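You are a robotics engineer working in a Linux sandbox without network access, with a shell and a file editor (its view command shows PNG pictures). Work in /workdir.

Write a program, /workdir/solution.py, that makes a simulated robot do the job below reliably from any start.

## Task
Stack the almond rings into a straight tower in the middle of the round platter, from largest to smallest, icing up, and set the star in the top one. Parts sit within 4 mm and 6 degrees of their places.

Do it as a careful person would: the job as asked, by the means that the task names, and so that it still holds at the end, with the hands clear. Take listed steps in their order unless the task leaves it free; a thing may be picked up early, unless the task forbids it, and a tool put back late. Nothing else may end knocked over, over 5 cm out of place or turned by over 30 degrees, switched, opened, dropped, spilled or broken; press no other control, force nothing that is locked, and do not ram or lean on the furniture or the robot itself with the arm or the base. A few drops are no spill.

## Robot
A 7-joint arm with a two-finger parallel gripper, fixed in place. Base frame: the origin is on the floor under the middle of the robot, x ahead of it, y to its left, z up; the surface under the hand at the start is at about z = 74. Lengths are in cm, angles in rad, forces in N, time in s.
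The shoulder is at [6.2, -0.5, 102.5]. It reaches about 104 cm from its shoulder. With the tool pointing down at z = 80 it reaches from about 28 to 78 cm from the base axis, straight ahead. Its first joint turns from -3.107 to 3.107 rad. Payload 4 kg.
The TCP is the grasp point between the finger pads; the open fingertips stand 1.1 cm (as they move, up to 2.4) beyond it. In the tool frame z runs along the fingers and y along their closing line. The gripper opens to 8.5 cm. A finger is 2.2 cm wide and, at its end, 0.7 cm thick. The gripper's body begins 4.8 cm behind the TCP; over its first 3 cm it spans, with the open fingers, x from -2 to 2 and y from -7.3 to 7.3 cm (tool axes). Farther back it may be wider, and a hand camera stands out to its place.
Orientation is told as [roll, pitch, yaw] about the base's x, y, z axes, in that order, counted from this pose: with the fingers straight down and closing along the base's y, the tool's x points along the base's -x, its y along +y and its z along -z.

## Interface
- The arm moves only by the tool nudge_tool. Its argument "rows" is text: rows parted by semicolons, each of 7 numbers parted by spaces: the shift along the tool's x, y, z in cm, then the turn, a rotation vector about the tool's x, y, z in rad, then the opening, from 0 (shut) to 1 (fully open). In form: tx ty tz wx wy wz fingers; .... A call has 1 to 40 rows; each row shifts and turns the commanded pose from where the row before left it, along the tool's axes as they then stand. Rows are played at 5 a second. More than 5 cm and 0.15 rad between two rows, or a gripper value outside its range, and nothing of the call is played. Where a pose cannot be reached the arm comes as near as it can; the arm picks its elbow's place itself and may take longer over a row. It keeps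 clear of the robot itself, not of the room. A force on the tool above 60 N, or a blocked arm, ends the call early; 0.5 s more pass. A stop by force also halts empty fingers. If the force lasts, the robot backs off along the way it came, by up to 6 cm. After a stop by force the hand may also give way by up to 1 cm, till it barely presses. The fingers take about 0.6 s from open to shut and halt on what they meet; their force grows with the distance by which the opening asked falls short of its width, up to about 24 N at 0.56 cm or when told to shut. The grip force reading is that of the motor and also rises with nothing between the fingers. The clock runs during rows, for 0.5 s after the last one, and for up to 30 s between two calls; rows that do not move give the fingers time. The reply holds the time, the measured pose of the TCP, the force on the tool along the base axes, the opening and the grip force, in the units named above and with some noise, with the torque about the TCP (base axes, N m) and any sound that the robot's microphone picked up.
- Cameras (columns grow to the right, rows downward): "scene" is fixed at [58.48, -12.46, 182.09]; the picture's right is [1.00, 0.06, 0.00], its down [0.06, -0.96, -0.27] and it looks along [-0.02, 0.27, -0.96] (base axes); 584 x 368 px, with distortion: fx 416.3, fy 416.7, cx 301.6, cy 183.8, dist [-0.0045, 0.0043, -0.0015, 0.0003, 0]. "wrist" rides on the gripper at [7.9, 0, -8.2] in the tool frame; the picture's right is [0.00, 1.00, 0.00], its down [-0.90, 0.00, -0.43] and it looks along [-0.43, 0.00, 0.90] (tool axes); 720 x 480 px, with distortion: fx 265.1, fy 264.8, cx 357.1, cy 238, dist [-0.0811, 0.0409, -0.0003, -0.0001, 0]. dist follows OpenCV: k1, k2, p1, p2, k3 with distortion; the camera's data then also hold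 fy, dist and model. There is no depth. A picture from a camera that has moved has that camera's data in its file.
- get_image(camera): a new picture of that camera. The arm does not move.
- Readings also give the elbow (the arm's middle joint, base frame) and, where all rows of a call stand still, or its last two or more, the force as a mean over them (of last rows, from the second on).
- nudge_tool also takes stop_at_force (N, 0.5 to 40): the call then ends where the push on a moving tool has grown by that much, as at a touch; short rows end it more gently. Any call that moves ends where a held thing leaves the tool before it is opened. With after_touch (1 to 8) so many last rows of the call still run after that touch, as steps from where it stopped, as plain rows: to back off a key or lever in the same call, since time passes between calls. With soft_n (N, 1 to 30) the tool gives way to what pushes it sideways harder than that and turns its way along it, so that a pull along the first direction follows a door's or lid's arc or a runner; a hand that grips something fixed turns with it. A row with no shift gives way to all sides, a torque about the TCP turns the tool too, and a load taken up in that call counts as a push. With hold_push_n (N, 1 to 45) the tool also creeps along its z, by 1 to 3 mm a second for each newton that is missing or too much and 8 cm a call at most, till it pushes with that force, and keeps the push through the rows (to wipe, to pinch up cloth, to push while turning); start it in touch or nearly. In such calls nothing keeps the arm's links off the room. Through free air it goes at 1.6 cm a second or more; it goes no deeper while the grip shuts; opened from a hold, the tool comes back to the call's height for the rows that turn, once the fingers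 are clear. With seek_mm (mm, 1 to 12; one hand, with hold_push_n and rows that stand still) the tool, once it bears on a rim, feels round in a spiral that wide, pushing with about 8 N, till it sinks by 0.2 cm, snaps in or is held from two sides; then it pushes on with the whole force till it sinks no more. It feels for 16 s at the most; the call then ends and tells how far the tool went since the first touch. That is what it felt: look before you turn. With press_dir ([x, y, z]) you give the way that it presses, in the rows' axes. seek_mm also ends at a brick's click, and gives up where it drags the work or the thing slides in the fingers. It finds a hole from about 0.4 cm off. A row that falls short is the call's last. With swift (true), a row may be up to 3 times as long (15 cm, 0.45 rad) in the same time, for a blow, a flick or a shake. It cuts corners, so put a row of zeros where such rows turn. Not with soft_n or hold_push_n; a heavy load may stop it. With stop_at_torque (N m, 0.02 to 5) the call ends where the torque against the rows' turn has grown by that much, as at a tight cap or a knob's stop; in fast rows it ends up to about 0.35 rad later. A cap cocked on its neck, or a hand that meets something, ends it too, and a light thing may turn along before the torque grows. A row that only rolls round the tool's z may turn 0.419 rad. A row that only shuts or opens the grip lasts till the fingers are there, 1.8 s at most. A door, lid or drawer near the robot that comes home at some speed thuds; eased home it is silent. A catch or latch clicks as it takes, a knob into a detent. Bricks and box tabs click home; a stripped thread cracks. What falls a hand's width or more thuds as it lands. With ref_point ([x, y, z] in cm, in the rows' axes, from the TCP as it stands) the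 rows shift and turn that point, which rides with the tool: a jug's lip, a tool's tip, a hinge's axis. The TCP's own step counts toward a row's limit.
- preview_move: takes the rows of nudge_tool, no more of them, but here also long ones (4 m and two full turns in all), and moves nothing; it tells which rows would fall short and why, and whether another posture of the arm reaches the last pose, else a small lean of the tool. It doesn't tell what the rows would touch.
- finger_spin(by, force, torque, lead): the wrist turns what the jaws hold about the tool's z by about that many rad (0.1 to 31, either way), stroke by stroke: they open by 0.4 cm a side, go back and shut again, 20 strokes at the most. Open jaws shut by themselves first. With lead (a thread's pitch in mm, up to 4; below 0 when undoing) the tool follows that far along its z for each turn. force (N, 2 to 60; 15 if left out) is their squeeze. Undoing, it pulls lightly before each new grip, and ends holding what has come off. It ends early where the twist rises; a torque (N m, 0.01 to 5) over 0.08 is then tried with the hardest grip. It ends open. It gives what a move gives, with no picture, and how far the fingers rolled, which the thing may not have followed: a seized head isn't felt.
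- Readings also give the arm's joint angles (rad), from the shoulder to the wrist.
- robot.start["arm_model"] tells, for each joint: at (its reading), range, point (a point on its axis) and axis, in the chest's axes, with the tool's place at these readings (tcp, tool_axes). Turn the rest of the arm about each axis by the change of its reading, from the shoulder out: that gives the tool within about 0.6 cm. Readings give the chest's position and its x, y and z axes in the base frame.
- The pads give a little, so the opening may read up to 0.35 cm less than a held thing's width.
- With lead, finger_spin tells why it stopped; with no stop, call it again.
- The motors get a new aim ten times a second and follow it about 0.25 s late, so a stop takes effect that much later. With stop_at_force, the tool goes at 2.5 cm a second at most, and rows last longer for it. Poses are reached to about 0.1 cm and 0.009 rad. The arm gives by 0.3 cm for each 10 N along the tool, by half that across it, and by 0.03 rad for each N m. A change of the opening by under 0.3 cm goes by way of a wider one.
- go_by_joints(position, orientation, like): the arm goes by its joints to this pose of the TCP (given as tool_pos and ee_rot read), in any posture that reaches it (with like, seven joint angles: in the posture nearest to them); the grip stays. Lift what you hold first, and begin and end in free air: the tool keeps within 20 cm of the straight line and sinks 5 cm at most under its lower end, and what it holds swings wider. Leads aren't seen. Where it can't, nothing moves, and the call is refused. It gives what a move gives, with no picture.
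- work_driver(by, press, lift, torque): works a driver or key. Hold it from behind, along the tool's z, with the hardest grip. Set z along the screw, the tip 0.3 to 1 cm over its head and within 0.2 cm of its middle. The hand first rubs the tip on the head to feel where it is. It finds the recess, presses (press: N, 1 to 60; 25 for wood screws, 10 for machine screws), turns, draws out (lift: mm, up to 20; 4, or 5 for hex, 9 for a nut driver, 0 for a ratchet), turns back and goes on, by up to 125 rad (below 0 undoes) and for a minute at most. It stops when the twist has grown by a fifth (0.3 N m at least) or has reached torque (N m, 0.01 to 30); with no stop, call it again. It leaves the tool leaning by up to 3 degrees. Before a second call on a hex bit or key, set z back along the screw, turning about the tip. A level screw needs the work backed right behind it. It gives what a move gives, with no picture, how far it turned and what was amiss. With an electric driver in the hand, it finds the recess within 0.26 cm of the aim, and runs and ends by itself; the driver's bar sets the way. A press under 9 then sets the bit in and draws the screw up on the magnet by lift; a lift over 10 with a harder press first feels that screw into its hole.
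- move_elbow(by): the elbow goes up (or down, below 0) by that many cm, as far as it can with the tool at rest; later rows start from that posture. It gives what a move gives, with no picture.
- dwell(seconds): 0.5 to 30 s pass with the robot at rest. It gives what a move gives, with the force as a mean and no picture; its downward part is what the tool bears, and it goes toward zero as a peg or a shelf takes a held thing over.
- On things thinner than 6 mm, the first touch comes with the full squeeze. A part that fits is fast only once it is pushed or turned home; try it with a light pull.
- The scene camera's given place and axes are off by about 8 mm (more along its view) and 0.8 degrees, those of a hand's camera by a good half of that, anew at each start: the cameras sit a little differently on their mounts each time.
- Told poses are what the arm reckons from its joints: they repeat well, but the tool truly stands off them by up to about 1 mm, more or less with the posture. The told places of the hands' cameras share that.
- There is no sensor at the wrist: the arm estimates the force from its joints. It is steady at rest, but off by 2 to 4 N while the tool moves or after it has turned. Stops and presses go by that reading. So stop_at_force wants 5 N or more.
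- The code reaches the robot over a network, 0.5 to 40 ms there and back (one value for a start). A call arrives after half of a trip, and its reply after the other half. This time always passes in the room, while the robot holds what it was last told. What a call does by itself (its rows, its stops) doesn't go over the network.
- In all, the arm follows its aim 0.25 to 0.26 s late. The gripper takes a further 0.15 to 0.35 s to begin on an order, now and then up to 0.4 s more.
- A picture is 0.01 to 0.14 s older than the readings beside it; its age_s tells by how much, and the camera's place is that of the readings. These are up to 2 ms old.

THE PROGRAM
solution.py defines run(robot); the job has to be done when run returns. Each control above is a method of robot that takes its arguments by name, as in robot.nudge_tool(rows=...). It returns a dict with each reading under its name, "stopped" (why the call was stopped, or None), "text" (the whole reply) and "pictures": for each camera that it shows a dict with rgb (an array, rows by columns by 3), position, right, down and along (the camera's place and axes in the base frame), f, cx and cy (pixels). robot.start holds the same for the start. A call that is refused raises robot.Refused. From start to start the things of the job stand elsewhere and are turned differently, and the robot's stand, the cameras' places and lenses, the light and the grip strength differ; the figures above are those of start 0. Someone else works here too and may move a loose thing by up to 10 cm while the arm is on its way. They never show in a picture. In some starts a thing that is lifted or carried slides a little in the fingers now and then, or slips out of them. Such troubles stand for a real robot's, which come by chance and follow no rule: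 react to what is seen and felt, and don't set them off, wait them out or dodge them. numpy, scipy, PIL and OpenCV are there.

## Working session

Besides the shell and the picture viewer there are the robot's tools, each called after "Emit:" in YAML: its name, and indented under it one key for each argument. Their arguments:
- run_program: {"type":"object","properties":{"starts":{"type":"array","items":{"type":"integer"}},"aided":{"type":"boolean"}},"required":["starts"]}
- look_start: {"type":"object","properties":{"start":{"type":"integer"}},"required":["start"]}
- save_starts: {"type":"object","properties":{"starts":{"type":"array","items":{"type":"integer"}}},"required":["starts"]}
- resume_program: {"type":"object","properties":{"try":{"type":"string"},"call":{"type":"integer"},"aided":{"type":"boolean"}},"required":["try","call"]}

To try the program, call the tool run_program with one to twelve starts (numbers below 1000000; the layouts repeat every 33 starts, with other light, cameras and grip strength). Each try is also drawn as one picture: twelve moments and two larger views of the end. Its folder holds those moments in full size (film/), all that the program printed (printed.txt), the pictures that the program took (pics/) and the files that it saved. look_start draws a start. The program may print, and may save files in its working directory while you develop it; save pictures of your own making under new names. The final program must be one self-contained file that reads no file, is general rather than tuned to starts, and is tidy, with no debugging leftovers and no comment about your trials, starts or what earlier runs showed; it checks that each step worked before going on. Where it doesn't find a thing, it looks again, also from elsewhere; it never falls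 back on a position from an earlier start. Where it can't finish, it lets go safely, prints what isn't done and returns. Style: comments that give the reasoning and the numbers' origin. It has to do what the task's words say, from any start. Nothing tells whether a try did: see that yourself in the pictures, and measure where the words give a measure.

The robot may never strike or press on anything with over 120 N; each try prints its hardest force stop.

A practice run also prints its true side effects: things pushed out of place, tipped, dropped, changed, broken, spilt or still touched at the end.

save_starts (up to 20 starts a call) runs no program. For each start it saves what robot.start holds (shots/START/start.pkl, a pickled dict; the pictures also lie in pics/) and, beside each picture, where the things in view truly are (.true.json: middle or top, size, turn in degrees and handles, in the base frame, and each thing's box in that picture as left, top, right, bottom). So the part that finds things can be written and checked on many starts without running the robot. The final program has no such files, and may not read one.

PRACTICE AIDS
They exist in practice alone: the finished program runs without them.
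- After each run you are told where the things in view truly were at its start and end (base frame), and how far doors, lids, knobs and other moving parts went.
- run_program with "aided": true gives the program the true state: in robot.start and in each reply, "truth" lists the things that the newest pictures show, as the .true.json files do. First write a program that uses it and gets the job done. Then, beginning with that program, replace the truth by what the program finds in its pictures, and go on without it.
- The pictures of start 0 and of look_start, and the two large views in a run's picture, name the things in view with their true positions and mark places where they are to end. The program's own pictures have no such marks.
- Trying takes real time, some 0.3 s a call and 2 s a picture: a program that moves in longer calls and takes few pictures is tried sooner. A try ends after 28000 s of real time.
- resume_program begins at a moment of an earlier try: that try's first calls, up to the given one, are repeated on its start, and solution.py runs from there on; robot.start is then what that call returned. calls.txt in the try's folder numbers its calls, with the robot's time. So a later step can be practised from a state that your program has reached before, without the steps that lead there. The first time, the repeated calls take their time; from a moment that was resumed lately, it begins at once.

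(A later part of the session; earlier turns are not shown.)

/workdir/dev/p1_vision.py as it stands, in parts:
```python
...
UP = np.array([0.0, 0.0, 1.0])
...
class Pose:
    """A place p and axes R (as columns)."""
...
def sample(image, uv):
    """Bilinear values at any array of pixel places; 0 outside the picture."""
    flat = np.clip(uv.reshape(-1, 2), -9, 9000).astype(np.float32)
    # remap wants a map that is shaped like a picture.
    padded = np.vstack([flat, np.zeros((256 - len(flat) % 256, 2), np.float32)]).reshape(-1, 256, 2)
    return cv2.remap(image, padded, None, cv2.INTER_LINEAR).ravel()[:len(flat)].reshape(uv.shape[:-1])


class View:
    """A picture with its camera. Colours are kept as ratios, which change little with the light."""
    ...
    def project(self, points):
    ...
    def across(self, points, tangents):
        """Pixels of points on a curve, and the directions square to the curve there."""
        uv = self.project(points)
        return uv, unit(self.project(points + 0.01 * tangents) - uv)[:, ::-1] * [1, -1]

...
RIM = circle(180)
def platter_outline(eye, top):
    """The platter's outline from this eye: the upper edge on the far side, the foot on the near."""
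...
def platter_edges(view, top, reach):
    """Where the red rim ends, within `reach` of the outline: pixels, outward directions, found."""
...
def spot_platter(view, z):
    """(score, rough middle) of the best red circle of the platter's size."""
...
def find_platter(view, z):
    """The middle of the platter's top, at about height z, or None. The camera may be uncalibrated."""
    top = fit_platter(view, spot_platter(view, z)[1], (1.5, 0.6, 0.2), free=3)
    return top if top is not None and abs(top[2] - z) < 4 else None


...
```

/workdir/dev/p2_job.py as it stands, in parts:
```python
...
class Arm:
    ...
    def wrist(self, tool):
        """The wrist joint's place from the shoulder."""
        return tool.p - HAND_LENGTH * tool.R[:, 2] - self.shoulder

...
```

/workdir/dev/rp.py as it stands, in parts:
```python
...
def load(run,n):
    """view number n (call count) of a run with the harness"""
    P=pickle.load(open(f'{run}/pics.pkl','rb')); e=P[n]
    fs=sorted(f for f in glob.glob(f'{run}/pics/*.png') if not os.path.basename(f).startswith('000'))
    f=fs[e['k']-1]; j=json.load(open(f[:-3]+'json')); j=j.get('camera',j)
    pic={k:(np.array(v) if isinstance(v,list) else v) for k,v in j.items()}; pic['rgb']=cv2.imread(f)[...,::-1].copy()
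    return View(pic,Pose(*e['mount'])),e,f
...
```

Emit:
run_program:
  starts: [212,213,214,215,216,217,218,219,220,221,222]

```text
start 212: the program ran to its end; ended at 403 s after 237 calls; force stops 0; side effects: none; picture: runs/019_start212/film.png
truly, at the start (base frame, cm): cake platter middle [41.6, 34.3, 75.6], turned -44.0 degrees; almond ring middle [7.9, 50.6, 75.6], turned -44.0 degrees; almond ring middle [47.2, 11.4, 75.6], turned -7.0 degrees; almond ring middle [70.3, 11.9, 75.6], turned 30.0 degrees; almond ring middle [30.9, 50.5, 75.6], turned 67.0 degrees; almond ring middle [58.6, -0.5, 75.6], turned 104.0 degrees; almond ring middle [20.1, 62.4, 75.6], turned 141.0 degrees; almond ring middle [58.4, 24.3, 75.6], turned 178.0 degrees; almond ring middle [19.0, 38.4, 75.6], turned -145.0 degrees; almond ring middle [26.8, 25.8, 75.6], turned 140.0 degrees; almond ring middle [7.9, 50.6, 75.6], turned -71.0 degrees; almond ring middle [47.2, 11.4, 75.6], turned -34.0 degrees; almond ring middle [70.3, 11.9, 75.6], turned 3.0 degrees; almond ring middle [30.9, 50.5, 75.6], turned 40.0 degrees; star topper middle [32.2, 19.5, 77.6], turned -131.0 degrees; grey work board middle [38.5, 31.1, 74.5], turned -44.0 degrees
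truly, at the end (base frame, cm): cake platter middle [41.6, 34.3, 75.6], turned -44.0 degrees; almond ring middle [41.6, 34.4, 76.8], turned -83.0 degrees; almond ring middle [41.7, 34.4, 78.0], turned 18.0 degrees; almond ring middle [41.6, 34.4, 79.2], turned 65.0 degrees; almond ring middle [41.6, 34.3, 80.4], turned 60.0 degrees; almond ring middle [41.7, 34.3, 81.6], turned 162.0 degrees; almond ring middle [41.6, 34.3, 82.8], turned 103.0 degrees; almond ring middle [41.7, 34.4, 84.0], turned -151.0 degrees; almond ring middle [41.5, 34.4, 85.2], turned -177.0 degrees; almond ring middle [41.7, 34.4, 86.4], turned 163.0 degrees; almond ring middle [41.6, 34.4, 87.6], turned -112.0 degrees; almond ring middle [41.7, 34.4, 88.8], turned -2.0 degrees; almond ring middle [41.6, 34.3, 90.0], turned 30.0 degrees; almond ring middle [41.6, 34.4, 91.2], turned 27.0 degrees; star topper middle [41.7, 34.4, 93.2], turned -45.0 degrees; grey work board middle [38.5, 31.1, 74.5], turned -44.0 degrees
All rings and the star are in place.

start 213: the program ran to its end; ended at 420 s after 241 calls; force stops 0; side effects: none; picture: runs/019_start213/film.png
truly, at the start (base frame, cm): cake platter middle [56.6, 35.4, 75.6], turned -45.0 degrees; almond ring middle [23.0, 52.0, 75.6], turned -45.0 degrees; almond ring middle [61.9, 12.4, 75.6], turned -8.0 degrees; almond ring middle [85.0, 12.6, 75.6], turned 29.0 degrees; almond ring middle [45.9, 51.6, 75.6], turned 66.0 degrees; almond ring middle [73.2, 0.4, 75.6], turned 103.0 degrees; almond ring middle [37.8, 64.6, 75.6], turned 40.0 degrees; almond ring middle [73.2, 25.1, 75.6], turned 177.0 degrees; almond ring middle [33.9, 39.6, 75.6], turned -146.0 degrees; almond ring middle [41.0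, 28.3, 75.6], turned -109.0 degrees; almond ring middle [23.0, 52.0, 75.6], turned -72.0 degrees; almond ring middle [61.9, 12.4, 75.6], turned -35.0 degrees; almond ring middle [85.0, 12.6, 75.6], turned 2.0 degrees; almond ring middle [45.9, 51.6, 75.6], turned 39.0 degrees; star topper middle [47.3, 19.5, 77.6], turned -87.0 degrees; grey work board middle [53.4, 32.2, 74.5], turned -45.0 degrees
truly, at the end (base frame, cm): cake platter middle [56.6, 35.4, 75.6], turned -45.0 degrees; almond ring middle [56.6, 35.3, 76.8], turned -71.0 degrees; almond ring middle [56.6, 35.4, 78.0], turned -1.0 degrees; almond ring middle [56.5, 35.4, 79.2], turned 54.0 degrees; almond ring middle [56.6, 35.4, 80.4], turned 45.0 degrees; almond ring middle [56.5, 35.4, 81.6], turned 150.0 degrees; almond ring middle [56.6, 35.4, 82.8], turned 58.0 degrees; almond ring middle [56.6, 35.4, 84.0], turned 162.0 degrees; almond ring middle [56.6, 35.5, 85.2], turned -164.0 degrees; almond ring middle [56.6, 35.3, 86.4], turned -115.0 degrees; almond ring middle [56.6, 35.3, 87.6], turned -112.0 degrees; almond ring middle [56.7, 35.4, 88.8], turned -17.0 degrees; almond ring middle [56.6, 35.4, 90.0], turned 29.0 degrees; almond ring middle [56.6, 35.4, 91.2], turned 24.0 degrees; star topper middle [56.7, 35.4, 93.2], turned -46.0 degrees; grey work board middle [53.4, 32.2, 74.5], turned -45.0 degrees
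All rings and the star are in place.

start 214: the program ran to its end; ended at 436 s after 252 calls; force stops 0; side effects: none; picture: runs/019_start214/film.png
truly, at the start (base frame, cm): cake platter middle [46.1, 36.3, 75.6], turned -45.0 degrees; almond ring middle [12.5, 53.0, 75.6], turned -45.0 degrees; almond ring middle [51.4, 13.4, 75.6], turned -8.0 degrees; almond ring middle [74.5, 13.6, 75.6], turned 29.0 degrees; almond ring middle [35.5, 52.6, 75.6], turned 66.0 degrees; almond ring middle [63.5, -0.4, 75.6], turned 47.0 degrees; almond ring middle [24.8, 64.6, 75.6], turned 140.0 degrees; almond ring middle [62.7, 26.1, 75.6], turned 177.0 degrees; almond ring middle [23.4, 38.1, 75.6], turned -174.0 degrees; almond ring middle [31.6, 27.4, 75.6], turned -12.0 degrees; almond ring middle [12.5, 53.0, 75.6], turned -72.0 degrees; almond ring middle [51.4, 13.4, 75.6], turned -35.0 degrees; almond ring middle [74.5, 13.6, 75.6], turned 2.0 degrees; almond ring middle [35.5, 52.6, 75.6], turned 39.0 degrees; star topper middle [39.3, 21.1, 77.6], turned -45.0 degrees; grey work board middle [42.9, 33.2, 74.5], turned -45.0 degrees
truly, at the end (base frame, cm): cake platter middle [46.1, 36.3, 75.6], turned -45.0 degrees; almond ring middle [46.0, 36.4, 76.8], turned -82.0 degrees; almond ring middle [46.0, 36.3, 78.0], turned 15.0 degrees; almond ring middle [46.1, 36.4, 79.2], turned 53.0 degrees; almond ring middle [46.1, 36.3, 80.4], turned 44.0 degrees; almond ring middle [46.1, 36.4, 81.6], turned 90.0 degrees; almond ring middle [46.1, 36.4, 82.8], turned 102.0 degrees; almond ring middle [46.1, 36.4, 84.0], turned -164.0 degrees; almond ring middle [46.1, 36.4, 85.2], turned 155.0 degrees; almond ring middle [46.1,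 36.4, 86.4], turned -21.0 degrees; almond ring middle [46.1, 36.3, 87.6], turned -112.0 degrees; almond ring middle [46.1, 36.4, 88.8], turned -1.0 degrees; almond ring middle [46.0, 36.3, 90.0], turned 25.0 degrees; almond ring middle [46.0, 36.4, 91.2], turned 33.0 degrees; star topper middle [46.0, 36.4, 93.2], turned -45.0 degrees; grey work board middle [42.9, 33.2, 74.5], turned -45.0 degrees
All rings and the star are in place.

start 215: the program ran to its end; ended at 392 s after 241 calls; force stops 0; side effects: none; picture: runs/019_start215/film.png
truly, at the start (base frame, cm): cake platter middle [42.4, 42.4, 75.6], turned -45.0 degrees; almond ring middle [8.8, 59.0, 75.6], turned -45.0 degrees; almond ring middle [47.7, 19.5, 75.6], turned -8.0 degrees; almond ring middle [70.8, 19.7, 75.6], turned 29.0 degrees; almond ring middle [31.8, 58.7, 75.6], turned 66.0 degrees; almond ring middle [59.0, 7.4, 75.6], turned 103.0 degrees; almond ring middle [21.2, 70.7, 75.6], turned 140.0 degrees; almond ring middle [59.0, 32.2, 75.6], turned 177.0 degrees; almond ring middle [19.8, 46.7, 75.6], turned -146.0 degrees; almond ring middle [26.9, 35.4, 75.6], turned -109.0 degrees; almond ring middle [8.8, 59.0, 75.6], turned -72.0 degrees; almond ring middle [47.7, 19.5, 75.6], turned -35.0 degrees; almond ring middle [70.8, 19.7, 75.6], turned 2.0 degrees; almond ring middle [31.8, 58.7, 75.6], turned 39.0 degrees; star topper middle [33.6, 24.0, 77.6], turned -132.0 degrees; grey work board middle [39.2, 39.3, 74.5], turned -45.0 degrees
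truly, at the end (base frame, cm): cake platter middle [42.4, 42.4, 75.6], turned -45.0 degrees; almond ring middle [42.5, 42.4, 76.8], turned -72.0 degrees; almond ring middle [42.5, 42.4, 78.0], turned 17.0 degrees; almond ring middle [42.4, 42.4, 79.2], turned 68.0 degrees; almond ring middle [42.5, 42.5, 80.4], turned 43.0 degrees; almond ring middle [42.4, 42.5, 81.6], turned 145.0 degrees; almond ring middle [42.4, 42.5, 82.8], turned 147.0 degrees; almond ring middle [42.4, 42.5, 84.0], turned -167.0 degrees; almond ring middle [42.5, 42.5, 85.2], turned -177.0 degrees; almond ring middle [42.4, 42.4, 86.4], turned -113.0 degrees; almond ring middle [42.4, 42.5, 87.6], turned -113.0 degrees; almond ring middle [42.4, 42.5, 88.8], turned -3.0 degrees; almond ring middle [42.5, 42.4, 90.0], turned 30.0 degrees; almond ring middle [42.5, 42.5, 91.2], turned 27.0 degrees; star topper middle [42.5, 42.5, 93.2], turned -45.0 degrees; grey work board middle [39.2, 39.3, 74.5], turned -45.0 degrees
All rings and the star are in place.

start 216: the program ran to its end; ended at 402 s after 237 calls; force stops 0; side effects: none; picture: runs/019_start216/film.png
truly, at the start (base frame, cm): cake platter middle [46.8, 38.5, 75.6], turned -45.0 degrees; almond ring middle [13.3, 55.2, 75.6], turned -45.0 degrees; almond ring middle [52.0, 15.5, 75.6], turned -8.0 degrees; almond ring middle [75.2, 15.6, 75.6], turned 29.0 degrees; almond ring middle [36.3, 54.8, 75.6], turned 66.0 degrees; almond ring middle [63.3, 3.4, 75.6], turned 103.0 degrees; almond ring middle [25.7, 66.9, 75.6], turned 140.0 degrees; almond ring middle [63.4, 28.2, 75.6], turned 177.0 degrees; almond ring middle [25.6, 45.3, 75.6], turned -141.0 degrees; almond ring middle [31.2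, 31.5, 75.6], turned -109.0 degrees; almond ring middle [13.3, 55.2, 75.6], turned -72.0 degrees; almond ring middle [52.0, 15.5, 75.6], turned -35.0 degrees; almond ring middle [75.2, 15.6, 75.6], turned 2.0 degrees; almond ring middle [36.3, 54.8, 75.6], turned 39.0 degrees; star topper middle [38.9, 24.9, 77.6], turned -171.0 degrees; grey work board middle [43.6, 35.3, 74.5], turned -45.0 degrees
truly, at the end (base frame, cm): cake platter middle [46.8, 38.5, 75.6], turned -45.0 degrees; almond ring middle [46.9, 38.4, 76.8], turned -73.0 degrees; almond ring middle [46.8, 38.5, 78.0], turned 15.0 degrees; almond ring middle [46.9, 38.5, 79.2], turned 35.0 degrees; almond ring middle [46.9, 38.5, 80.4], turned 47.0 degrees; almond ring middle [46.8, 38.5, 81.6], turned 150.0 degrees; almond ring middle [46.8, 38.5, 82.8], turned 116.0 degrees; almond ring middle [46.9, 38.4, 84.0], turned -167.0 degrees; almond ring middle [46.8, 38.5, 85.2], turned -166.0 degrees; almond ring middle [46.9, 38.5, 86.4], turned -115.0 degrees; almond ring middle [46.8, 38.4, 87.6], turned -114.0 degrees; almond ring middle [46.8, 38.4, 88.8], turned 1.0 degrees; almond ring middle [46.8, 38.4, 90.0], turned 27.0 degrees; almond ring middle [46.9, 38.5, 91.2], turned 27.0 degrees; star topper middle [46.8, 38.5, 93.2], turned 134.0 degrees; grey work board middle [43.6, 35.3, 74.5], turned -45.0 degrees
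All rings and the star are in place.

start 217: the program ran to its end; ended at 529 s after 295 calls; force stops 0; side effects: none; picture: runs/019_start217/film.png
truly, at the start (base frame, cm): cake platter middle [48.9, -1.0, 75.6], turned -89.0 degrees; almond ring middle [36.0, 34.2, 75.6], turned -89.0 degrees; almond ring middle [36.9, -21.3, 75.6], turned -52.0 degrees; almond ring middle [53.8, -37.1, 75.6], turned -15.0 degrees; almond ring middle [52.4, 18.1, 75.6], turned 22.0 degrees; almond ring middle [36.8, -37.8, 75.6], turned 59.0 degrees; almond ring middle [53.0, 34.1, 75.6], turned 96.0 degrees; almond ring middle [53.9, -19.9, 75.6], turned 133.0 degrees; almond ring middle [36.5, 17.5, 75.6], turned -85.0 degrees; almond ring middle [32.8, 4.6, 75.6], turned -153.0 degrees; almond ring middle [36.0, 34.2, 75.6], turned -116.0 degrees; almond ring middle [36.9, -21.3, 75.6], turned -79.0 degrees; almond ring middle [53.8, -37.1, 75.6], turned -42.0 degrees; almond ring middle [52.4, 18.1, 75.6], turned -5.0 degrees; star topper middle [33.1, -5.8, 77.6], turned 123.0 degrees; grey work board middle [44.4, -1.1, 74.5], turned -89.0 degrees
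truly, at the end (base frame, cm): cake platter middle [45.5, -5.8, 75.6], turned -91.0 degrees; almond ring middle [45.5, -5.7, 76.8], turned -148.0 degrees; almond ring middle [45.5, -5.8, 78.0], turned -30.0 degrees; almond ring middle [45.5, -5.8, 79.2], turned 19.0 degrees; almond ring middle [45.6, -5.8, 80.4], turned -3.0 degrees; almond ring middle [45.5, -5.8, 81.6], turned 92.0 degrees; almond ring middle [45.6, -5.9, 82.8], turned 48.0 degrees; almond ring middle [45.5, -5.8, 84.0], turned 149.0 degrees; almond ring middle [45.6, -5.9, 85.2], turned -125.0 degrees; almond ring middle [45.6, -5.8, 86.4], turned -173.0 degrees; almond ring middle [45.5, -5.8, 87.6], turned -171.0 degrees; almond ring middle [45.5, -5.8, 88.8], turned -53.0 degrees; almond ring middle [45.4, -5.8, 90.0], turned -9.0 degrees; almond ring middle [45.5, -6.0, 91.2], turned -32.0 degrees; star topper middle [36.3, 19.6, 77.6], turned -150.0 degrees; grey work board middle [44.4, -1.1, 74.5], turned -89.0 degrees
Stopped: the platter is no longer to be seen.
Not in place: the star.

start 218: the program ran to its end; ended at 400 s after 240 calls; force stops 0; side effects: none; picture: runs/019_start218/film.png
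truly, at the start (base frame, cm): cake platter middle [50.4, 40.7, 75.6], turned -45.0 degrees; almond ring middle [16.7, 57.2, 75.6], turned -45.0 degrees; almond ring middle [55.9, 17.8, 75.6], turned -8.0 degrees; almond ring middle [79.0, 18.1, 75.6], turned 29.0 degrees; almond ring middle [39.7, 56.9, 75.6], turned 66.0 degrees; almond ring middle [73.0, -1.7, 75.4], turned 108.0 degrees; almond ring middle [29.0, 68.9, 75.6], turned 140.0 degrees; almond ring middle [67.1, 30.6, 75.6], turned 177.0 degrees; almond ring middle [27.8, 44.8, 75.6], turned -146.0 degrees; almond ring middle [34.9, 33.6, 75.6], turned -109.0 degrees; almond ring middle [16.7, 57.2, 75.6], turned -72.0 degrees; almond ring middle [55.9, 17.8, 75.6], turned -35.0 degrees; almond ring middle [79.0, 18.1, 75.6], turned 2.0 degrees; almond ring middle [39.7, 56.9, 75.6], turned 39.0 degrees; star topper middle [39.6, 22.6, 77.6], turned -140.0 degrees; grey work board middle [47.3, 37.5, 74.5], turned -45.0 degrees
truly, at the end (base frame, cm): cake platter middle [50.4, 40.7, 75.6], turned -45.0 degrees; almond ring middle [50.4, 40.8, 76.8], turned -66.0 degrees; almond ring middle [50.4, 40.8, 78.0], turned -3.0 degrees; almond ring middle [50.4, 40.8, 79.2], turned -7.0 degrees; almond ring middle [50.4, 40.7, 80.4], turned 46.0 degrees; almond ring middle [50.4, 40.7, 81.6], turned 133.0 degrees; almond ring middle [50.5, 40.8, 82.8], turned 149.0 degrees; almond ring middle [50.4, 40.8, 84.0], turned -169.0 degrees; almond ring middle [50.4, 40.8, 85.2], turned -177.0 degrees; almond ring middle [50.4, 40.7, 86.4], turned -101.0 degrees; almond ring middle [50.4, 40.8, 87.6], turned -112.0 degrees; almond ring middle [50.4, 40.8, 88.8], turned -17.0 degrees; almond ring middle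 [50.4, 40.7, 90.0], turned 29.0 degrees; almond ring middle [50.4, 40.7, 91.2], turned 28.0 degrees; star topper middle [50.4, 40.7, 93.2], turned 136.0 degrees; grey work board middle [47.3, 37.5, 74.5], turned -45.0 degrees
All rings and the star are in place.

start 219: the program ran to its end; ended at 394 s after 237 calls; force stops 0; side effects: none; picture: runs/019_start219/film.png
truly, at the start (base frame, cm): cake platter middle [49.3, 40.4, 75.6], turned -45.0 degrees; almond ring middle [15.8, 57.2, 75.6], turned -45.0 degrees; almond ring middle [54.5, 17.4, 75.6], turned -8.0 degrees; almond ring middle [77.6, 17.5, 75.6], turned 29.0 degrees; almond ring middle [38.8, 56.8, 75.6], turned 66.0 degrees; almond ring middle [68.8, 1.1, 75.6], turned 153.0 degrees; almond ring middle [28.2, 68.8, 75.6], turned 140.0 degrees; almond ring middle [65.9, 30.1, 75.6], turned 177.0 degrees; almond ring middle [23.6, 46.2, 75.6], turned -135.0 degrees; almond ring middle [33.7, 33.5, 75.6], turned -109.0 degrees; almond ring middle [15.8, 57.2, 75.6], turned -72.0 degrees; almond ring middle [54.5, 17.4, 75.6], turned -35.0 degrees; almond ring middle [77.6, 17.5, 75.6], turned 2.0 degrees; almond ring middle [38.8, 56.8, 75.6], turned 39.0 degrees; star topper middle [42.5, 25.3, 77.6], turned -45.0 degrees; grey work board middle [46.1, 37.3, 74.5], turned -45.0 degrees
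truly, at the end (base frame, cm): cake platter middle [49.3, 40.4, 75.6], turned -45.0 degrees; almond ring middle [49.3, 40.4, 76.8], turned -72.0 degrees; almond ring middle [49.3, 40.5, 78.0], turned 13.0 degrees; almond ring middle [49.3, 40.4, 79.2], turned 21.0 degrees; almond ring middle [49.3, 40.5, 80.4], turned 43.0 degrees; almond ring middle [49.3, 40.5, 81.6], turned -155.0 degrees; almond ring middle [49.3, 40.5, 82.8], turned 146.0 degrees; almond ring middle [49.3, 40.4, 84.0], turned -166.0 degrees; almond ring middle [49.3, 40.5, 85.2], turned -166.0 degrees; almond ring middle [49.3, 40.5, 86.4], turned -114.0 degrees; almond ring middle [49.2, 40.5, 87.6], turned -113.0 degrees; almond ring middle [49.4, 40.4, 88.8], turned -18.0 degrees; almond ring middle [49.3, 40.5, 90.0], turned 28.0 degrees; almond ring middle [49.3, 40.5, 91.2], turned 26.0 degrees; star topper middle [49.4, 40.6, 93.2], turned -45.0 degrees; grey work board middle [46.1, 37.3, 74.5], turned -45.0 degrees
All rings and the star are in place.

start 220: the program ran to its end; ended at 404 s after 239 calls; force stops 0; side effects: none; picture: runs/019_start220/film.png
truly, at the start (base frame, cm): cake platter middle [40.2, 36.6, 75.6], turned -46.0 degrees; almond ring middle [6.8, 53.5, 75.6], turned -46.0 degrees; almond ring middle [45.3, 13.5, 75.6], turned -9.0 degrees; almond ring middle [68.4, 13.5, 75.6], turned 28.0 degrees; almond ring middle [29.7, 52.9, 75.6], turned 65.0 degrees; almond ring middle [56.5, 1.4, 75.6], turned 102.0 degrees; almond ring middle [19.2, 65.0, 75.6], turned 139.0 degrees; almond ring middle [56.7, 26.2, 75.6], turned 176.0 degrees; almond ring middle [17.6, 41.0, 75.6], turned -147.0 degrees; almond ring middle [26.4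, 27.7, 75.6], turned 12.0 degrees; almond ring middle [6.8, 53.5, 75.6], turned -73.0 degrees; almond ring middle [45.3, 13.5, 75.6], turned -36.0 degrees; almond ring middle [68.4, 13.5, 75.6], turned 1.0 degrees; almond ring middle [29.7, 52.9, 75.6], turned 38.0 degrees; star topper middle [33.3, 21.4, 77.6], turned -46.0 degrees; grey work board middle [37.0, 33.4, 74.5], turned -46.0 degrees
truly, at the end (base frame, cm): cake platter middle [40.2, 36.6, 75.6], turned -46.0 degrees; almond ring middle [40.2, 36.5, 76.8], turned -86.0 degrees; almond ring middle [40.1, 36.6, 78.0], turned 13.0 degrees; almond ring middle [40.2, 36.6, 79.2], turned 65.0 degrees; almond ring middle [40.1, 36.6, 80.4], turned 44.0 degrees; almond ring middle [40.2, 36.6, 81.6], turned 135.0 degrees; almond ring middle [40.2, 36.5, 82.8], turned 103.0 degrees; almond ring middle [40.2, 36.5, 84.0], turned -153.0 degrees; almond ring middle [40.1, 36.5, 85.2], turned -176.0 degrees; almond ring middle [40.1, 36.6, 86.4], turned 22.0 degrees; almond ring middle [40.2, 36.5, 87.6], turned -113.0 degrees; almond ring middle [40.2, 36.6, 88.8], turned -3.0 degrees; almond ring middle [40.1, 36.5, 90.0], turned 28.0 degrees; almond ring middle [40.2, 36.5, 91.2], turned 26.0 degrees; star topper middle [40.3, 36.5, 93.2], turned -45.0 degrees; grey work board middle [37.0, 33.4, 74.5], turned -46.0 degrees
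All rings and the star are in place.

start 221: the program ran to its end; ended at 428 s after 237 calls; force stops 0; side effects: none; picture: runs/019_start221/film.png
truly, at the start (base frame, cm): cake platter middle [41.5, 33.8, 75.6], turned -45.0 degrees; almond ring middle [8.0, 50.5, 75.6], turned -45.0 degrees; almond ring middle [46.8, 10.8, 75.6], turned -8.0 degrees; almond ring middle [69.9, 10.9, 75.6], turned 29.0 degrees; almond ring middle [31.0, 50.1, 75.6], turned 66.0 degrees; almond ring middle [58.0, -1.3, 75.6], turned 103.0 degrees; almond ring middle [20.4, 62.1, 75.6], turned 140.0 degrees; almond ring middle [58.1, 23.5, 75.6], turned 177.0 degrees; almond ring middle [18.9, 38.1, 75.6], turned -146.0 degrees; almond ring middle [25.9, 26.7, 75.6], turned -109.0 degrees; almond ring middle [8.0, 50.5, 75.6], turned -72.0 degrees; almond ring middle [46.8, 10.8, 75.6], turned -35.0 degrees; almond ring middle [69.9, 10.9, 75.6], turned 2.0 degrees; almond ring middle [31.0, 50.1, 75.6], turned 39.0 degrees; star topper middle [34.8, 18.6, 77.6], turned -45.0 degrees; grey work board middle [38.3, 30.6, 74.5], turned -45.0 degrees
truly, at the end (base frame, cm): cake platter middle [41.5, 33.8, 75.6], turned -45.0 degrees; almond ring middle [41.6, 33.8, 76.8], turned -89.0 degrees; almond ring middle [41.5, 33.8, 78.0], turned 15.0 degrees; almond ring middle [41.5, 33.8, 79.2], turned 62.0 degrees; almond ring middle [41.6, 33.8, 80.4], turned 59.0 degrees; almond ring middle [41.5, 33.8, 81.6], turned 151.0 degrees; almond ring middle [41.6, 33.8, 82.8], turned 103.0 degrees; almond ring middle [41.5, 33.8, 84.0], turned -151.0 degrees; almond ring middle [41.6, 33.8, 85.2], turned -178.0 degrees; almond ring middle [41.4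, 33.8, 86.4], turned -89.0 degrees; almond ring middle [41.5, 33.8, 87.6], turned -114.0 degrees; almond ring middle [41.5, 33.8, 88.8], turned -3.0 degrees; almond ring middle [41.4, 33.8, 90.0], turned 28.0 degrees; almond ring middle [41.6, 33.7, 91.2], turned 26.0 degrees; star topper middle [41.7, 33.7, 93.2], turned -46.0 degrees; grey work board middle [38.3, 30.6, 74.5], turned -45.0 degrees
All rings and the star are in place.

start 222: the program ran to its end; ended at 441 s after 254 calls; force stops 0; side effects: none; picture: runs/019_start222/film.png
truly, at the start (base frame, cm): cake platter middle [49.2, -16.1, 75.6], turned -90.0 degrees; almond ring middle [37.3, 19.5, 75.6], turned -90.0 degrees; almond ring middle [36.7, -36.0, 75.6], turned -53.0 degrees; almond ring middle [53.1, -52.3, 75.6], turned -16.0 degrees; almond ring middle [53.3, 2.9, 75.6], turned 21.0 degrees; almond ring middle [34.9, -54.3, 75.6], turned -9.0 degrees; almond ring middle [54.3, 18.9, 75.6], turned 95.0 degrees; almond ring middle [53.7, -35.1, 75.6], turned 132.0 degrees; almond ring middle [36.3, 3.0, 75.6], turned 169.0 degrees; almond ring middle [33.2, -10.0, 75.6], turned -154.0 degrees; almond ring middle [37.3, 19.5, 75.6], turned -117.0 degrees; almond ring middle [36.7, -36.0, 75.6], turned -80.0 degrees; almond ring middle [53.1, -52.3, 75.6], turned -43.0 degrees; almond ring middle [53.3, 2.9, 75.6], turned -6.0 degrees; star topper middle [29.0, -20.0, 77.6], turned 4.0 degrees; grey work board middle [44.7, -16.0, 74.5], turned -90.0 degrees
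truly, at the end (base frame, cm): cake platter middle [49.2, -16.1, 75.6], turned -90.0 degrees; almond ring middle [49.2, -16.1, 76.8], turned -143.0 degrees; almond ring middle [49.3, -16.0, 78.0], turned -31.0 degrees; almond ring middle [49.3, -16.1, 79.2], turned -5.0 degrees; almond ring middle [49.2, -16.1, 80.4], turned 5.0 degrees; almond ring middle [49.3, -16.1, 81.6], turned 15.0 degrees; almond ring middle [49.4, -16.1, 82.8], turned 46.0 degrees; almond ring middle [49.3, -16.1, 84.0], turned 147.0 degrees; almond ring middle [49.3, -16.1, 85.2], turned 130.0 degrees; almond ring middle [49.2, -16.0, 86.4], turned -143.0 degrees; almond ring middle [49.3, -16.1, 87.6], turned -172.0 degrees; almond ring middle [49.2, -16.1, 88.8], turned -54.0 degrees; almond ring middle [49.1, -16.0, 90.0], turned -10.0 degrees; almond ring middle [49.2, -16.0, 91.2], turned -35.0 degrees; star topper middle [49.1, -16.0, 93.2], turned -90.0 degrees; grey work board middle [44.7, -16.0, 74.5], turned -90.0 degrees
All rings and the star are in place.
```

```bash
cd /workdir && for s in 214 217 222; do python3 - $s <<'E'
import sys
s=sys.argv[1]
p=''.join({'nudge_tool':'n','get_image':'I','go_by_joints':'G','move_elbow':'E'}.get(l.split()[3],'?') for l in open(f'runs/019_start{s}/calls.txt') if len(l.split())>3)
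print(s,p.replace('nInnnnnInInnnnI','.'))
E
done; ls runs/019_start217/pics/*.png | tail -14; tail -32 runs/019_start217/calls.txt | tr '\n' ';'; cat mont.py; cat dev/rp.py
```

```text
214 GIInInnnnnnInInInInI..nInInI..nInnnnnnnnI.....nI....nI.n
217 GIInInInInnnnnnInInInIIInInInInInnnnnnInInInInInI..nInInI......nInInInInI......nInnnnnInInInInnnnnn
222 GIInInnnnnnInInInInInI..nInInI..nInInInInnnnnnI..........n
runs/019_start217/pics/282_wrist.png
runs/019_start217/pics/285_wrist.png
runs/019_start217/pics/291_wrist.png
runs/019_start217/pics/293_wrist.png
runs/019_start217/pics/298_wrist.png
runs/019_start217/pics/300_wrist.png
runs/019_start217/pics/307_wrist.png
runs/019_start217/pics/309_wrist.png
runs/019_start217/pics/314_wrist.png
runs/019_start217/pics/316_wrist.png
runs/019_start217/pics/323_wrist.png
runs/019_start217/pics/325_wrist.png
runs/019_start217/pics/327_wrist.png
runs/019_start217/pics/329_wrist.png
264 483.7 s nudge_tool;265 485.1 s nudge_tool;266 486.6 s nudge_tool;267 489.2 s nudge_tool;268 489.2 s get_image;269 491.6 s nudge_tool;270 491.6 s get_image;271 492.7 s nudge_tool;272 494.4 s nudge_tool;273 495.8 s nudge_tool;274 497.3 s nudge_tool;275 497.3 s get_image;276 500.7 s nudge_tool;277 500.8 s get_image;278 503.8 s nudge_tool;279 507.8 s nudge_tool;280 509.0 s nudge_tool;281 510.5 s nudge_tool;282 511.5 s nudge_tool;283 511.5 s get_image;284 513.2 s nudge_tool;285 513.2 s get_image;286 514.9 s nudge_tool;287 514.9 s get_image;288 516.6 s nudge_tool;289 516.6 s get_image;290 522.4 s nudge_tool;291 524.8 s nudge_tool;292 525.9 s nudge_tool;293 526.6 s nudge_tool;294 528.1 s nudge_tool;295 529.5 s nudge_tool;import cv2,glob,sys,numpy as np
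def mont(ims,out,cols=2,s=1):
    ims=[cv2.resize(i,None,fx=s,fy=s,interpolation=cv2.INTER_AREA if s<1 else cv2.INTER_CUBIC) for i in ims]
    while len(ims)%cols: ims.append(ims[0]*0)
    cv2.imwrite(out,np.vstack([np.hstack(ims[i:i+cols]) for i in range(0,len(ims),cols)]))
if __name__=='__main__':
    f=sorted(glob.glob(sys.argv[1]+'/pics/*wrist.png'))
    idx=eval(sys.argv[2]); f=[f[i] for i in idx]; print([x.split('/')[-1] for x in f])
    mont([cv2.imread(x) for x in f],'pics/a.png',int(sys.argv[3]) if len(sys.argv)>3 else 2,float(sys.argv[4]) if len(sys.argv)>4 else 1)
import sys,pickle,json,glob,os; sys.path.insert(0,'dev'); sys.path.insert(0,'.')
from p1_vision import *
def load(run,n):
    """view number n (call count) of a run with the harness"""
    P=pickle.load(open(f'{run}/pics.pkl','rb')); e=P[n]
    fs=sorted(f for f in glob.glob(f'{run}/pics/*.png') if not os.path.basename(f).startswith('000'))
    f=fs[e['k']-1]; j=json.load(open(f[:-3]+'json')); j=j.get('camera',j)
    pic={k:(np.array(v) if isinstance(v,list) else v) for k,v in j.items()}; pic['rgb']=cv2.imread(f)[...,::-1].copy()
    return View(pic,Pose(*e['mount'])),e,f
def true_pose(e,part):
    t=e['truth'][3.8 if part==STAR else part]
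    return Pose(np.array(t['centre'])-(UP*1.4 if part==STAR else 0),turn(UP*np.radians(t['yaw'])))
```

View /workdir/runs/019_start217/film.png

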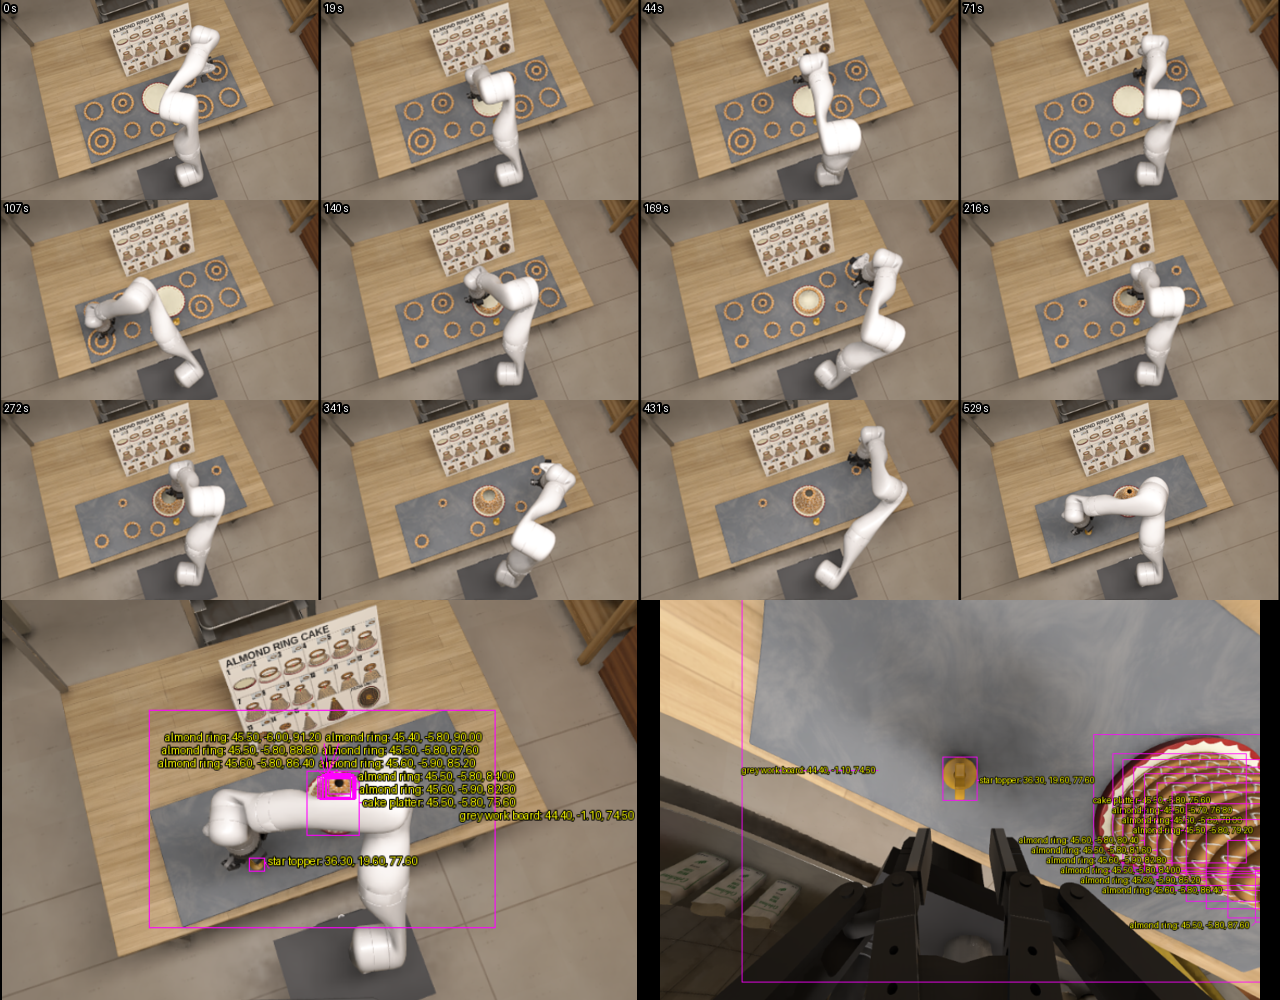

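```bash
cd /workdir && python3 mont.py runs/019_start217 "[-4,-3,-2,-1]" 2 0.9; cat runs/019_start217/pics/323_wrist.json | tr -d ' \n' | cut -c1-700
```

```text
['323_wrist.png', '325_wrist.png', '327_wrist.png', '329_wrist.png']
{"position":[45.56,-13.28,107.95],"right":[-0.9996,-0.0273,-0.0058],"down":[-0.027,0.9032,0.4285],"along":[-0.0064,0.4285,-0.9036],"f":265.1,"cx":357.1,"cy":238.0,"fy":264.8,"dist":[-0.0811,0.0409,-0.0003,-0.0001,0],"model":"radial","age_s":0.034}
```

View /workdir/pics/a.png

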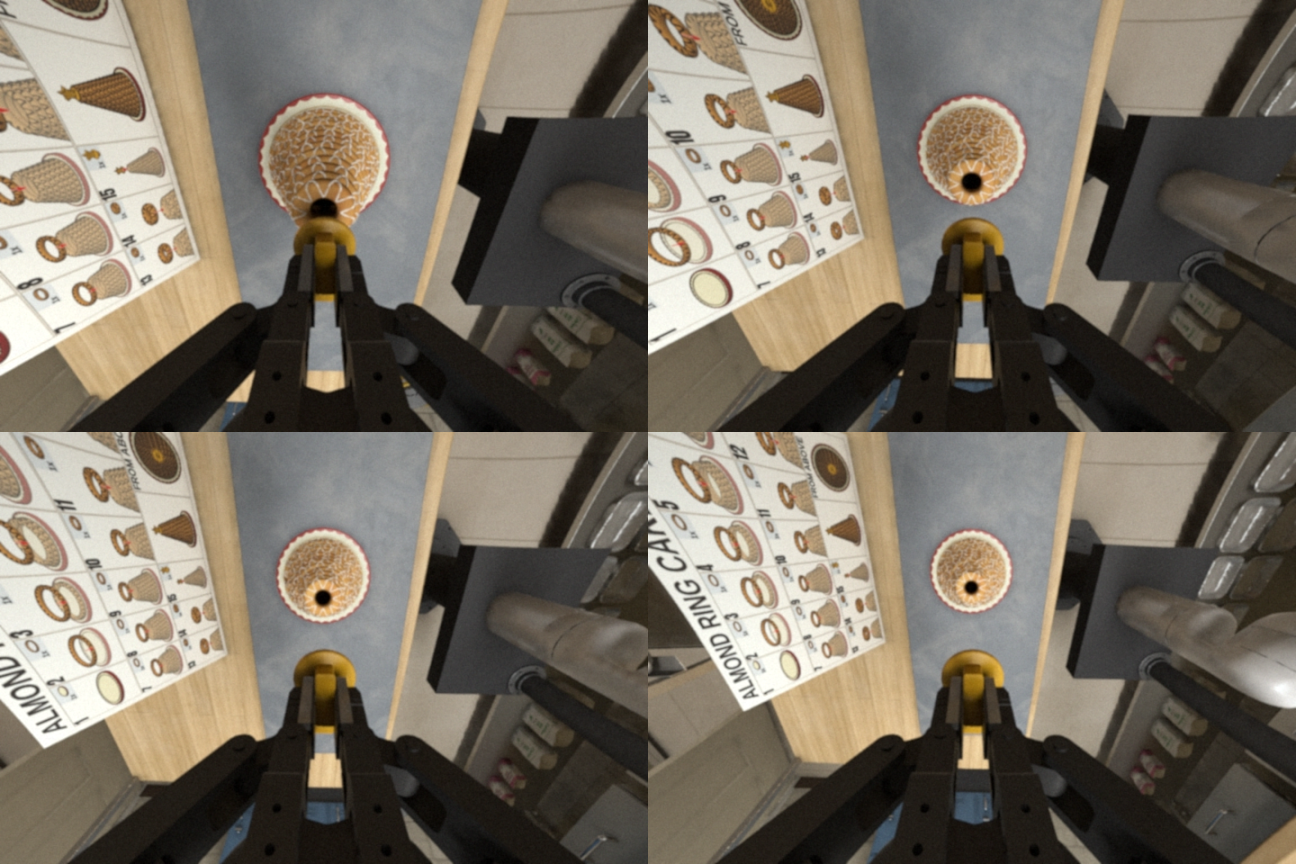

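```bash
cd /workdir && cat > dev/t30.py <<'E'
import sys,json,glob; sys.path.insert(0,'dev'); sys.path.insert(0,'.')
from p1_vision import *
def pic(f):
    j=json.load(open(f[:-3]+'json')); p={k:(np.array(v) if isinstance(v,list) else v) for k,v in j.items()}; p['rgb']=cv2.imread(f)[...,::-1].copy(); return p
if __name__=='__main__':
  run='runs/019_start217'
  fs=sorted(glob.glob(run+'/pics/*wrist.png'))
  print([f[-13:-10] for f in fs[:20]])
  for f in fs[1:5]+fs[-4:]:
    v=View(pic(f),Pose())
    sc,pt=spot_platter(v,76.2)
    top=pt
    out=[]
    for reach in (1.5,0.6,0.2):
        points = platter_outline(v.camera.p, top)
        uv, normal = v.across(points, np.cross(UP, RIM))
        normal *= np.sign(np.sum((uv - v.project(top)) * normal, 1))[:, None]
        offs=np.arange(-10,10,0.25)
        red=sample(v.redness,uv[:,None]+offs[:,None]*normal[:,None])
        e=platter_edges(v,top,reach)
        out.append(round(e[2].mean(),2))
    print(f[-13:-10],round(sc,3),pt.round(1),'dist',np.linalg.norm(v.camera.p-pt).round(1),'found',out,'peak redness',np.percentile(red.max(1),[25,50,75]).round(2),find_platter(v,76.2))
E
python3 dev/t30.py; python3 mont.py runs/019_start217 "[1,2,3,4,5,6]" 3 0.6
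```

```text
['000', '003', '006', '008', '011', '020', '022', '025', '027', '028', '031', '034', '036', '039', '048', '050', '053', '055', '058', '061']
003 0.082 [48.7 -1.4 76.2] dist 43.7 found [np.float64(0.25), np.float64(0.24), np.float64(0.16)] peak redness [0.15 0.19 0.25] [48.67959539 -0.94235532 75.47349508]
006 0.075 [48.7 -1.2 76.2] dist 35.2 found [np.float64(0.18), np.float64(0.18), np.float64(0.18)] peak redness [0.16 0.2  0.23] None
008 0.076 [48.8 -1.2 76.2] dist 34.9 found [np.float64(0.19), np.float64(0.19), np.float64(0.19)] peak redness [0.17 0.2  0.23] None
011 0.097 [49.  -1.2 76.2] dist 42.2 found [np.float64(0.3), np.float64(0.3), np.float64(0.26)] peak redness [0.14 0.21 0.26] [48.72718263 -1.10674144 76.10071654]
323 0.057 [45.3 -5.4 76.2] dist 32.7 found [np.float64(0.2), np.float64(0.2), np.float64(0.2)] peak redness [0.17 0.2  0.23] None
325 0.062 [45.3 -5.6 76.2] dist 39.6 found [np.float64(0.11), np.float64(0.11), np.float64(0.11)] peak redness [0.14 0.17 0.2 ] None
327 0.059 [45.1 -5.5 76.2] dist 46.4 found [np.float64(0.01), np.float64(0.01), np.float64(0.01)] peak redness [0.12 0.14 0.16] None
329 0.053 [45.1 -5.4 76.2] dist 53.4 found [np.float64(0.0), np.float64(0.0), np.float64(0.0)] peak redness [0.11 0.12 0.14] None
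['003_wrist.png', '006_wrist.png', '008_wrist.png', '011_wrist.png', '020_wrist.png', '022_wrist.png']
```

View /workdir/pics/a.png

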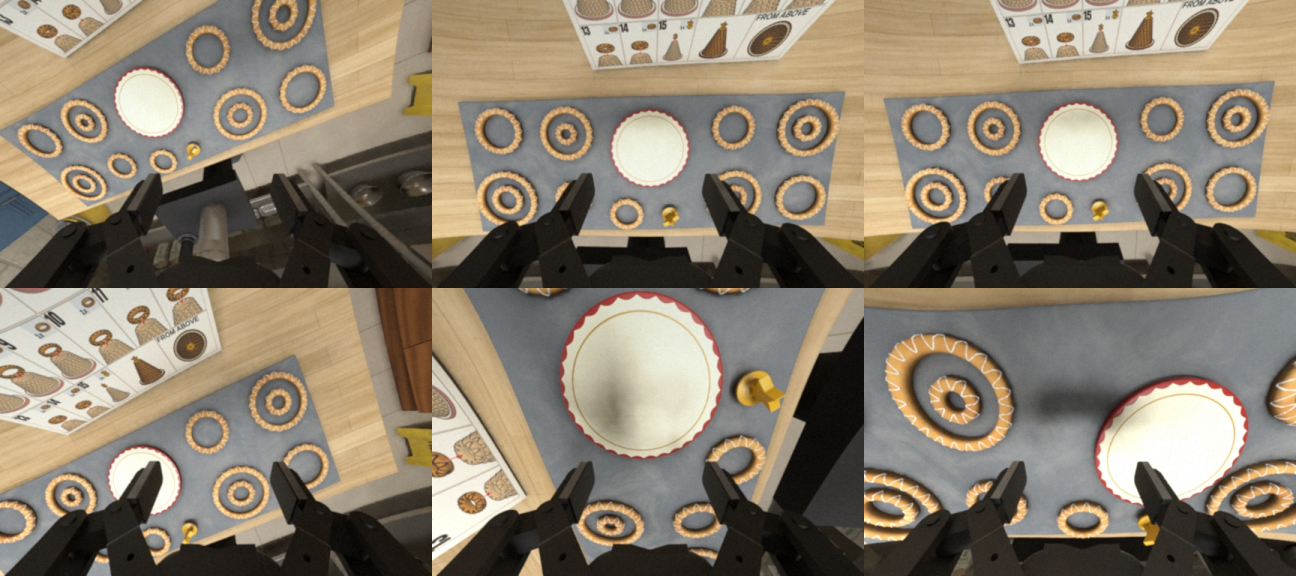

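Emit:
save_starts:
  starts: [300,301,302,303,304,305,306,307,308,309,310,311,312,313,314,315,316,317,318,319]

```text
shots/300: start.pkl, pics/000_scene.true.json, pics/000_wrist.true.json
shots/301: start.pkl, pics/000_scene.true.json, pics/000_wrist.true.json
shots/302: start.pkl, pics/000_scene.true.json, pics/000_wrist.true.json
shots/303: start.pkl, pics/000_scene.true.json, pics/000_wrist.true.json
shots/304: start.pkl, pics/000_scene.true.json, pics/000_wrist.true.json
shots/305: start.pkl, pics/000_scene.true.json, pics/000_wrist.true.json
shots/306: start.pkl, pics/000_scene.true.json, pics/000_wrist.true.json
shots/307: start.pkl, pics/000_scene.true.json, pics/000_wrist.true.json
shots/308: start.pkl, pics/000_scene.true.json, pics/000_wrist.true.json
shots/309: start.pkl, pics/000_scene.true.json, pics/000_wrist.true.json
shots/310: start.pkl, pics/000_scene.true.json, pics/000_wrist.true.json
shots/311: start.pkl, pics/000_scene.true.json, pics/000_wrist.true.json
shots/312: start.pkl, pics/000_scene.true.json, pics/000_wrist.true.json
shots/313: start.pkl, pics/000_scene.true.json, pics/000_wrist.true.json
shots/314: start.pkl, pics/000_scene.true.json, pics/000_wrist.true.json
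shots/315: start.pkl, pics/000_scene.true.json, pics/000_wrist.true.json
shots/316: start.pkl, pics/000_scene.true.json, pics/000_wrist.true.json
shots/317: start.pkl, pics/000_scene.true.json, pics/000_wrist.true.json
shots/318: start.pkl, pics/000_scene.true.json, pics/000_wrist.true.json
shots/319: start.pkl, pics/000_scene.true.json, pics/000_wrist.true.json
```

```bash
cd /workdir && ls shots | wc -l; ls shots | tr '\n' ' '; ls shots/300 shots/300/pics; nproc; ls -d runs/*/pics.pkl | wc -l
```

```text
53
0 1 10 11 12 13 14 15 16 17 18 19 2 20 21 22 23 24 25 26 27 28 29 3 30 300 301 302 303 304 305 306 307 308 309 31 310 311 312 313 314 315 316 317 318 319 32 4 5 6 7 8 9 shots/300:
pics
start.pkl

shots/300/pics:
000_scene.json
000_scene.png
000_scene.true.json
000_wrist.json
000_wrist.png
000_wrist.true.json
2
56
```

Emit:
save_starts:
  starts: [320,321,322,323,324,325,326,327,328,329,330,331,332,333,334,335,336,337,338,339]

```text
shots/320: start.pkl, pics/000_scene.true.json, pics/000_wrist.true.json
shots/321: start.pkl, pics/000_scene.true.json, pics/000_wrist.true.json
shots/322: start.pkl, pics/000_scene.true.json, pics/000_wrist.true.json
shots/323: start.pkl, pics/000_scene.true.json, pics/000_wrist.true.json
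shots/324: start.pkl, pics/000_scene.true.json, pics/000_wrist.true.json
shots/325: start.pkl, pics/000_scene.true.json, pics/000_wrist.true.json
shots/326: start.pkl, pics/000_scene.true.json, pics/000_wrist.true.json
shots/327: start.pkl, pics/000_scene.true.json, pics/000_wrist.true.json
shots/328: start.pkl, pics/000_scene.true.json, pics/000_wrist.true.json
shots/329: start.pkl, pics/000_scene.true.json, pics/000_wrist.true.json
shots/330: start.pkl, pics/000_scene.true.json, pics/000_wrist.true.json
shots/331: start.pkl, pics/000_scene.true.json, pics/000_wrist.true.json
shots/332: start.pkl, pics/000_scene.true.json, pics/000_wrist.true.json
shots/333: start.pkl, pics/000_scene.true.json, pics/000_wrist.true.json
shots/334: start.pkl, pics/000_scene.true.json, pics/000_wrist.true.json
shots/335: start.pkl, pics/000_scene.true.json, pics/000_wrist.true.json
shots/336: start.pkl, pics/000_scene.true.json, pics/000_wrist.true.json
shots/337: start.pkl, pics/000_scene.true.json, pics/000_wrist.true.json
shots/338: start.pkl, pics/000_scene.true.json, pics/000_wrist.true.json
shots/339: start.pkl, pics/000_scene.true.json, pics/000_wrist.true.json
```

Emit:
save_starts:
  starts: [340,341,342,343,344,345,346,347,348,349,350,351,352,353,354,355,356,357,358,359]

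```text
shots/340: start.pkl, pics/000_scene.true.json, pics/000_wrist.true.json
shots/341: start.pkl, pics/000_scene.true.json, pics/000_wrist.true.json
shots/342: start.pkl, pics/000_scene.true.json, pics/000_wrist.true.json
shots/343: start.pkl, pics/000_scene.true.json, pics/000_wrist.true.json
shots/344: start.pkl, pics/000_scene.true.json, pics/000_wrist.true.json
shots/345: start.pkl, pics/000_scene.true.json, pics/000_wrist.true.json
shots/346: start.pkl, pics/000_scene.true.json, pics/000_wrist.true.json
shots/347: start.pkl, pics/000_scene.true.json, pics/000_wrist.true.json
shots/348: start.pkl, pics/000_scene.true.json, pics/000_wrist.true.json
shots/349: start.pkl, pics/000_scene.true.json, pics/000_wrist.true.json
shots/350: start.pkl, pics/000_scene.true.json, pics/000_wrist.true.json
shots/351: start.pkl, pics/000_scene.true.json, pics/000_wrist.true.json
shots/352: start.pkl, pics/000_scene.true.json, pics/000_wrist.true.json
shots/353: start.pkl, pics/000_scene.true.json, pics/000_wrist.true.json
shots/354: start.pkl, pics/000_scene.true.json, pics/000_wrist.true.json
shots/355: start.pkl, pics/000_scene.true.json, pics/000_wrist.true.json
shots/356: start.pkl, pics/000_scene.true.json, pics/000_wrist.true.json
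shots/357: start.pkl, pics/000_scene.true.json, pics/000_wrist.true.json
shots/358: start.pkl, pics/000_scene.true.json, pics/000_wrist.true.json
shots/359: start.pkl, pics/000_scene.true.json, pics/000_wrist.true.json
```

Emit:
save_starts:
  starts: [360,361,362,363,364,365,366,367,368,369,370,371,372,373,374,375,376,377,378,379]

```text
shots/360: start.pkl, pics/000_scene.true.json, pics/000_wrist.true.json
shots/361: start.pkl, pics/000_scene.true.json, pics/000_wrist.true.json
shots/362: start.pkl, pics/000_scene.true.json, pics/000_wrist.true.json
shots/363: start.pkl, pics/000_scene.true.json, pics/000_wrist.true.json
shots/364: start.pkl, pics/000_scene.true.json, pics/000_wrist.true.json
shots/365: start.pkl, pics/000_scene.true.json, pics/000_wrist.true.json
shots/366: start.pkl, pics/000_scene.true.json, pics/000_wrist.true.json
shots/367: start.pkl, pics/000_scene.true.json, pics/000_wrist.true.json
shots/368: start.pkl, pics/000_scene.true.json, pics/000_wrist.true.json
shots/369: start.pkl, pics/000_scene.true.json, pics/000_wrist.true.json
shots/370: start.pkl, pics/000_scene.true.json, pics/000_wrist.true.json
shots/371: start.pkl, pics/000_scene.true.json, pics/000_wrist.true.json
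shots/372: start.pkl, pics/000_scene.true.json, pics/000_wrist.true.json
shots/373: start.pkl, pics/000_scene.true.json, pics/000_wrist.true.json
shots/374: start.pkl, pics/000_scene.true.json, pics/000_wrist.true.json
shots/375: start.pkl, pics/000_scene.true.json, pics/000_wrist.true.json
shots/376: start.pkl, pics/000_scene.true.json, pics/000_wrist.true.json
shots/377: start.pkl, pics/000_scene.true.json, pics/000_wrist.true.json
shots/378: start.pkl, pics/000_scene.true.json, pics/000_wrist.true.json
shots/379: start.pkl, pics/000_scene.true.json, pics/000_wrist.true.json
```

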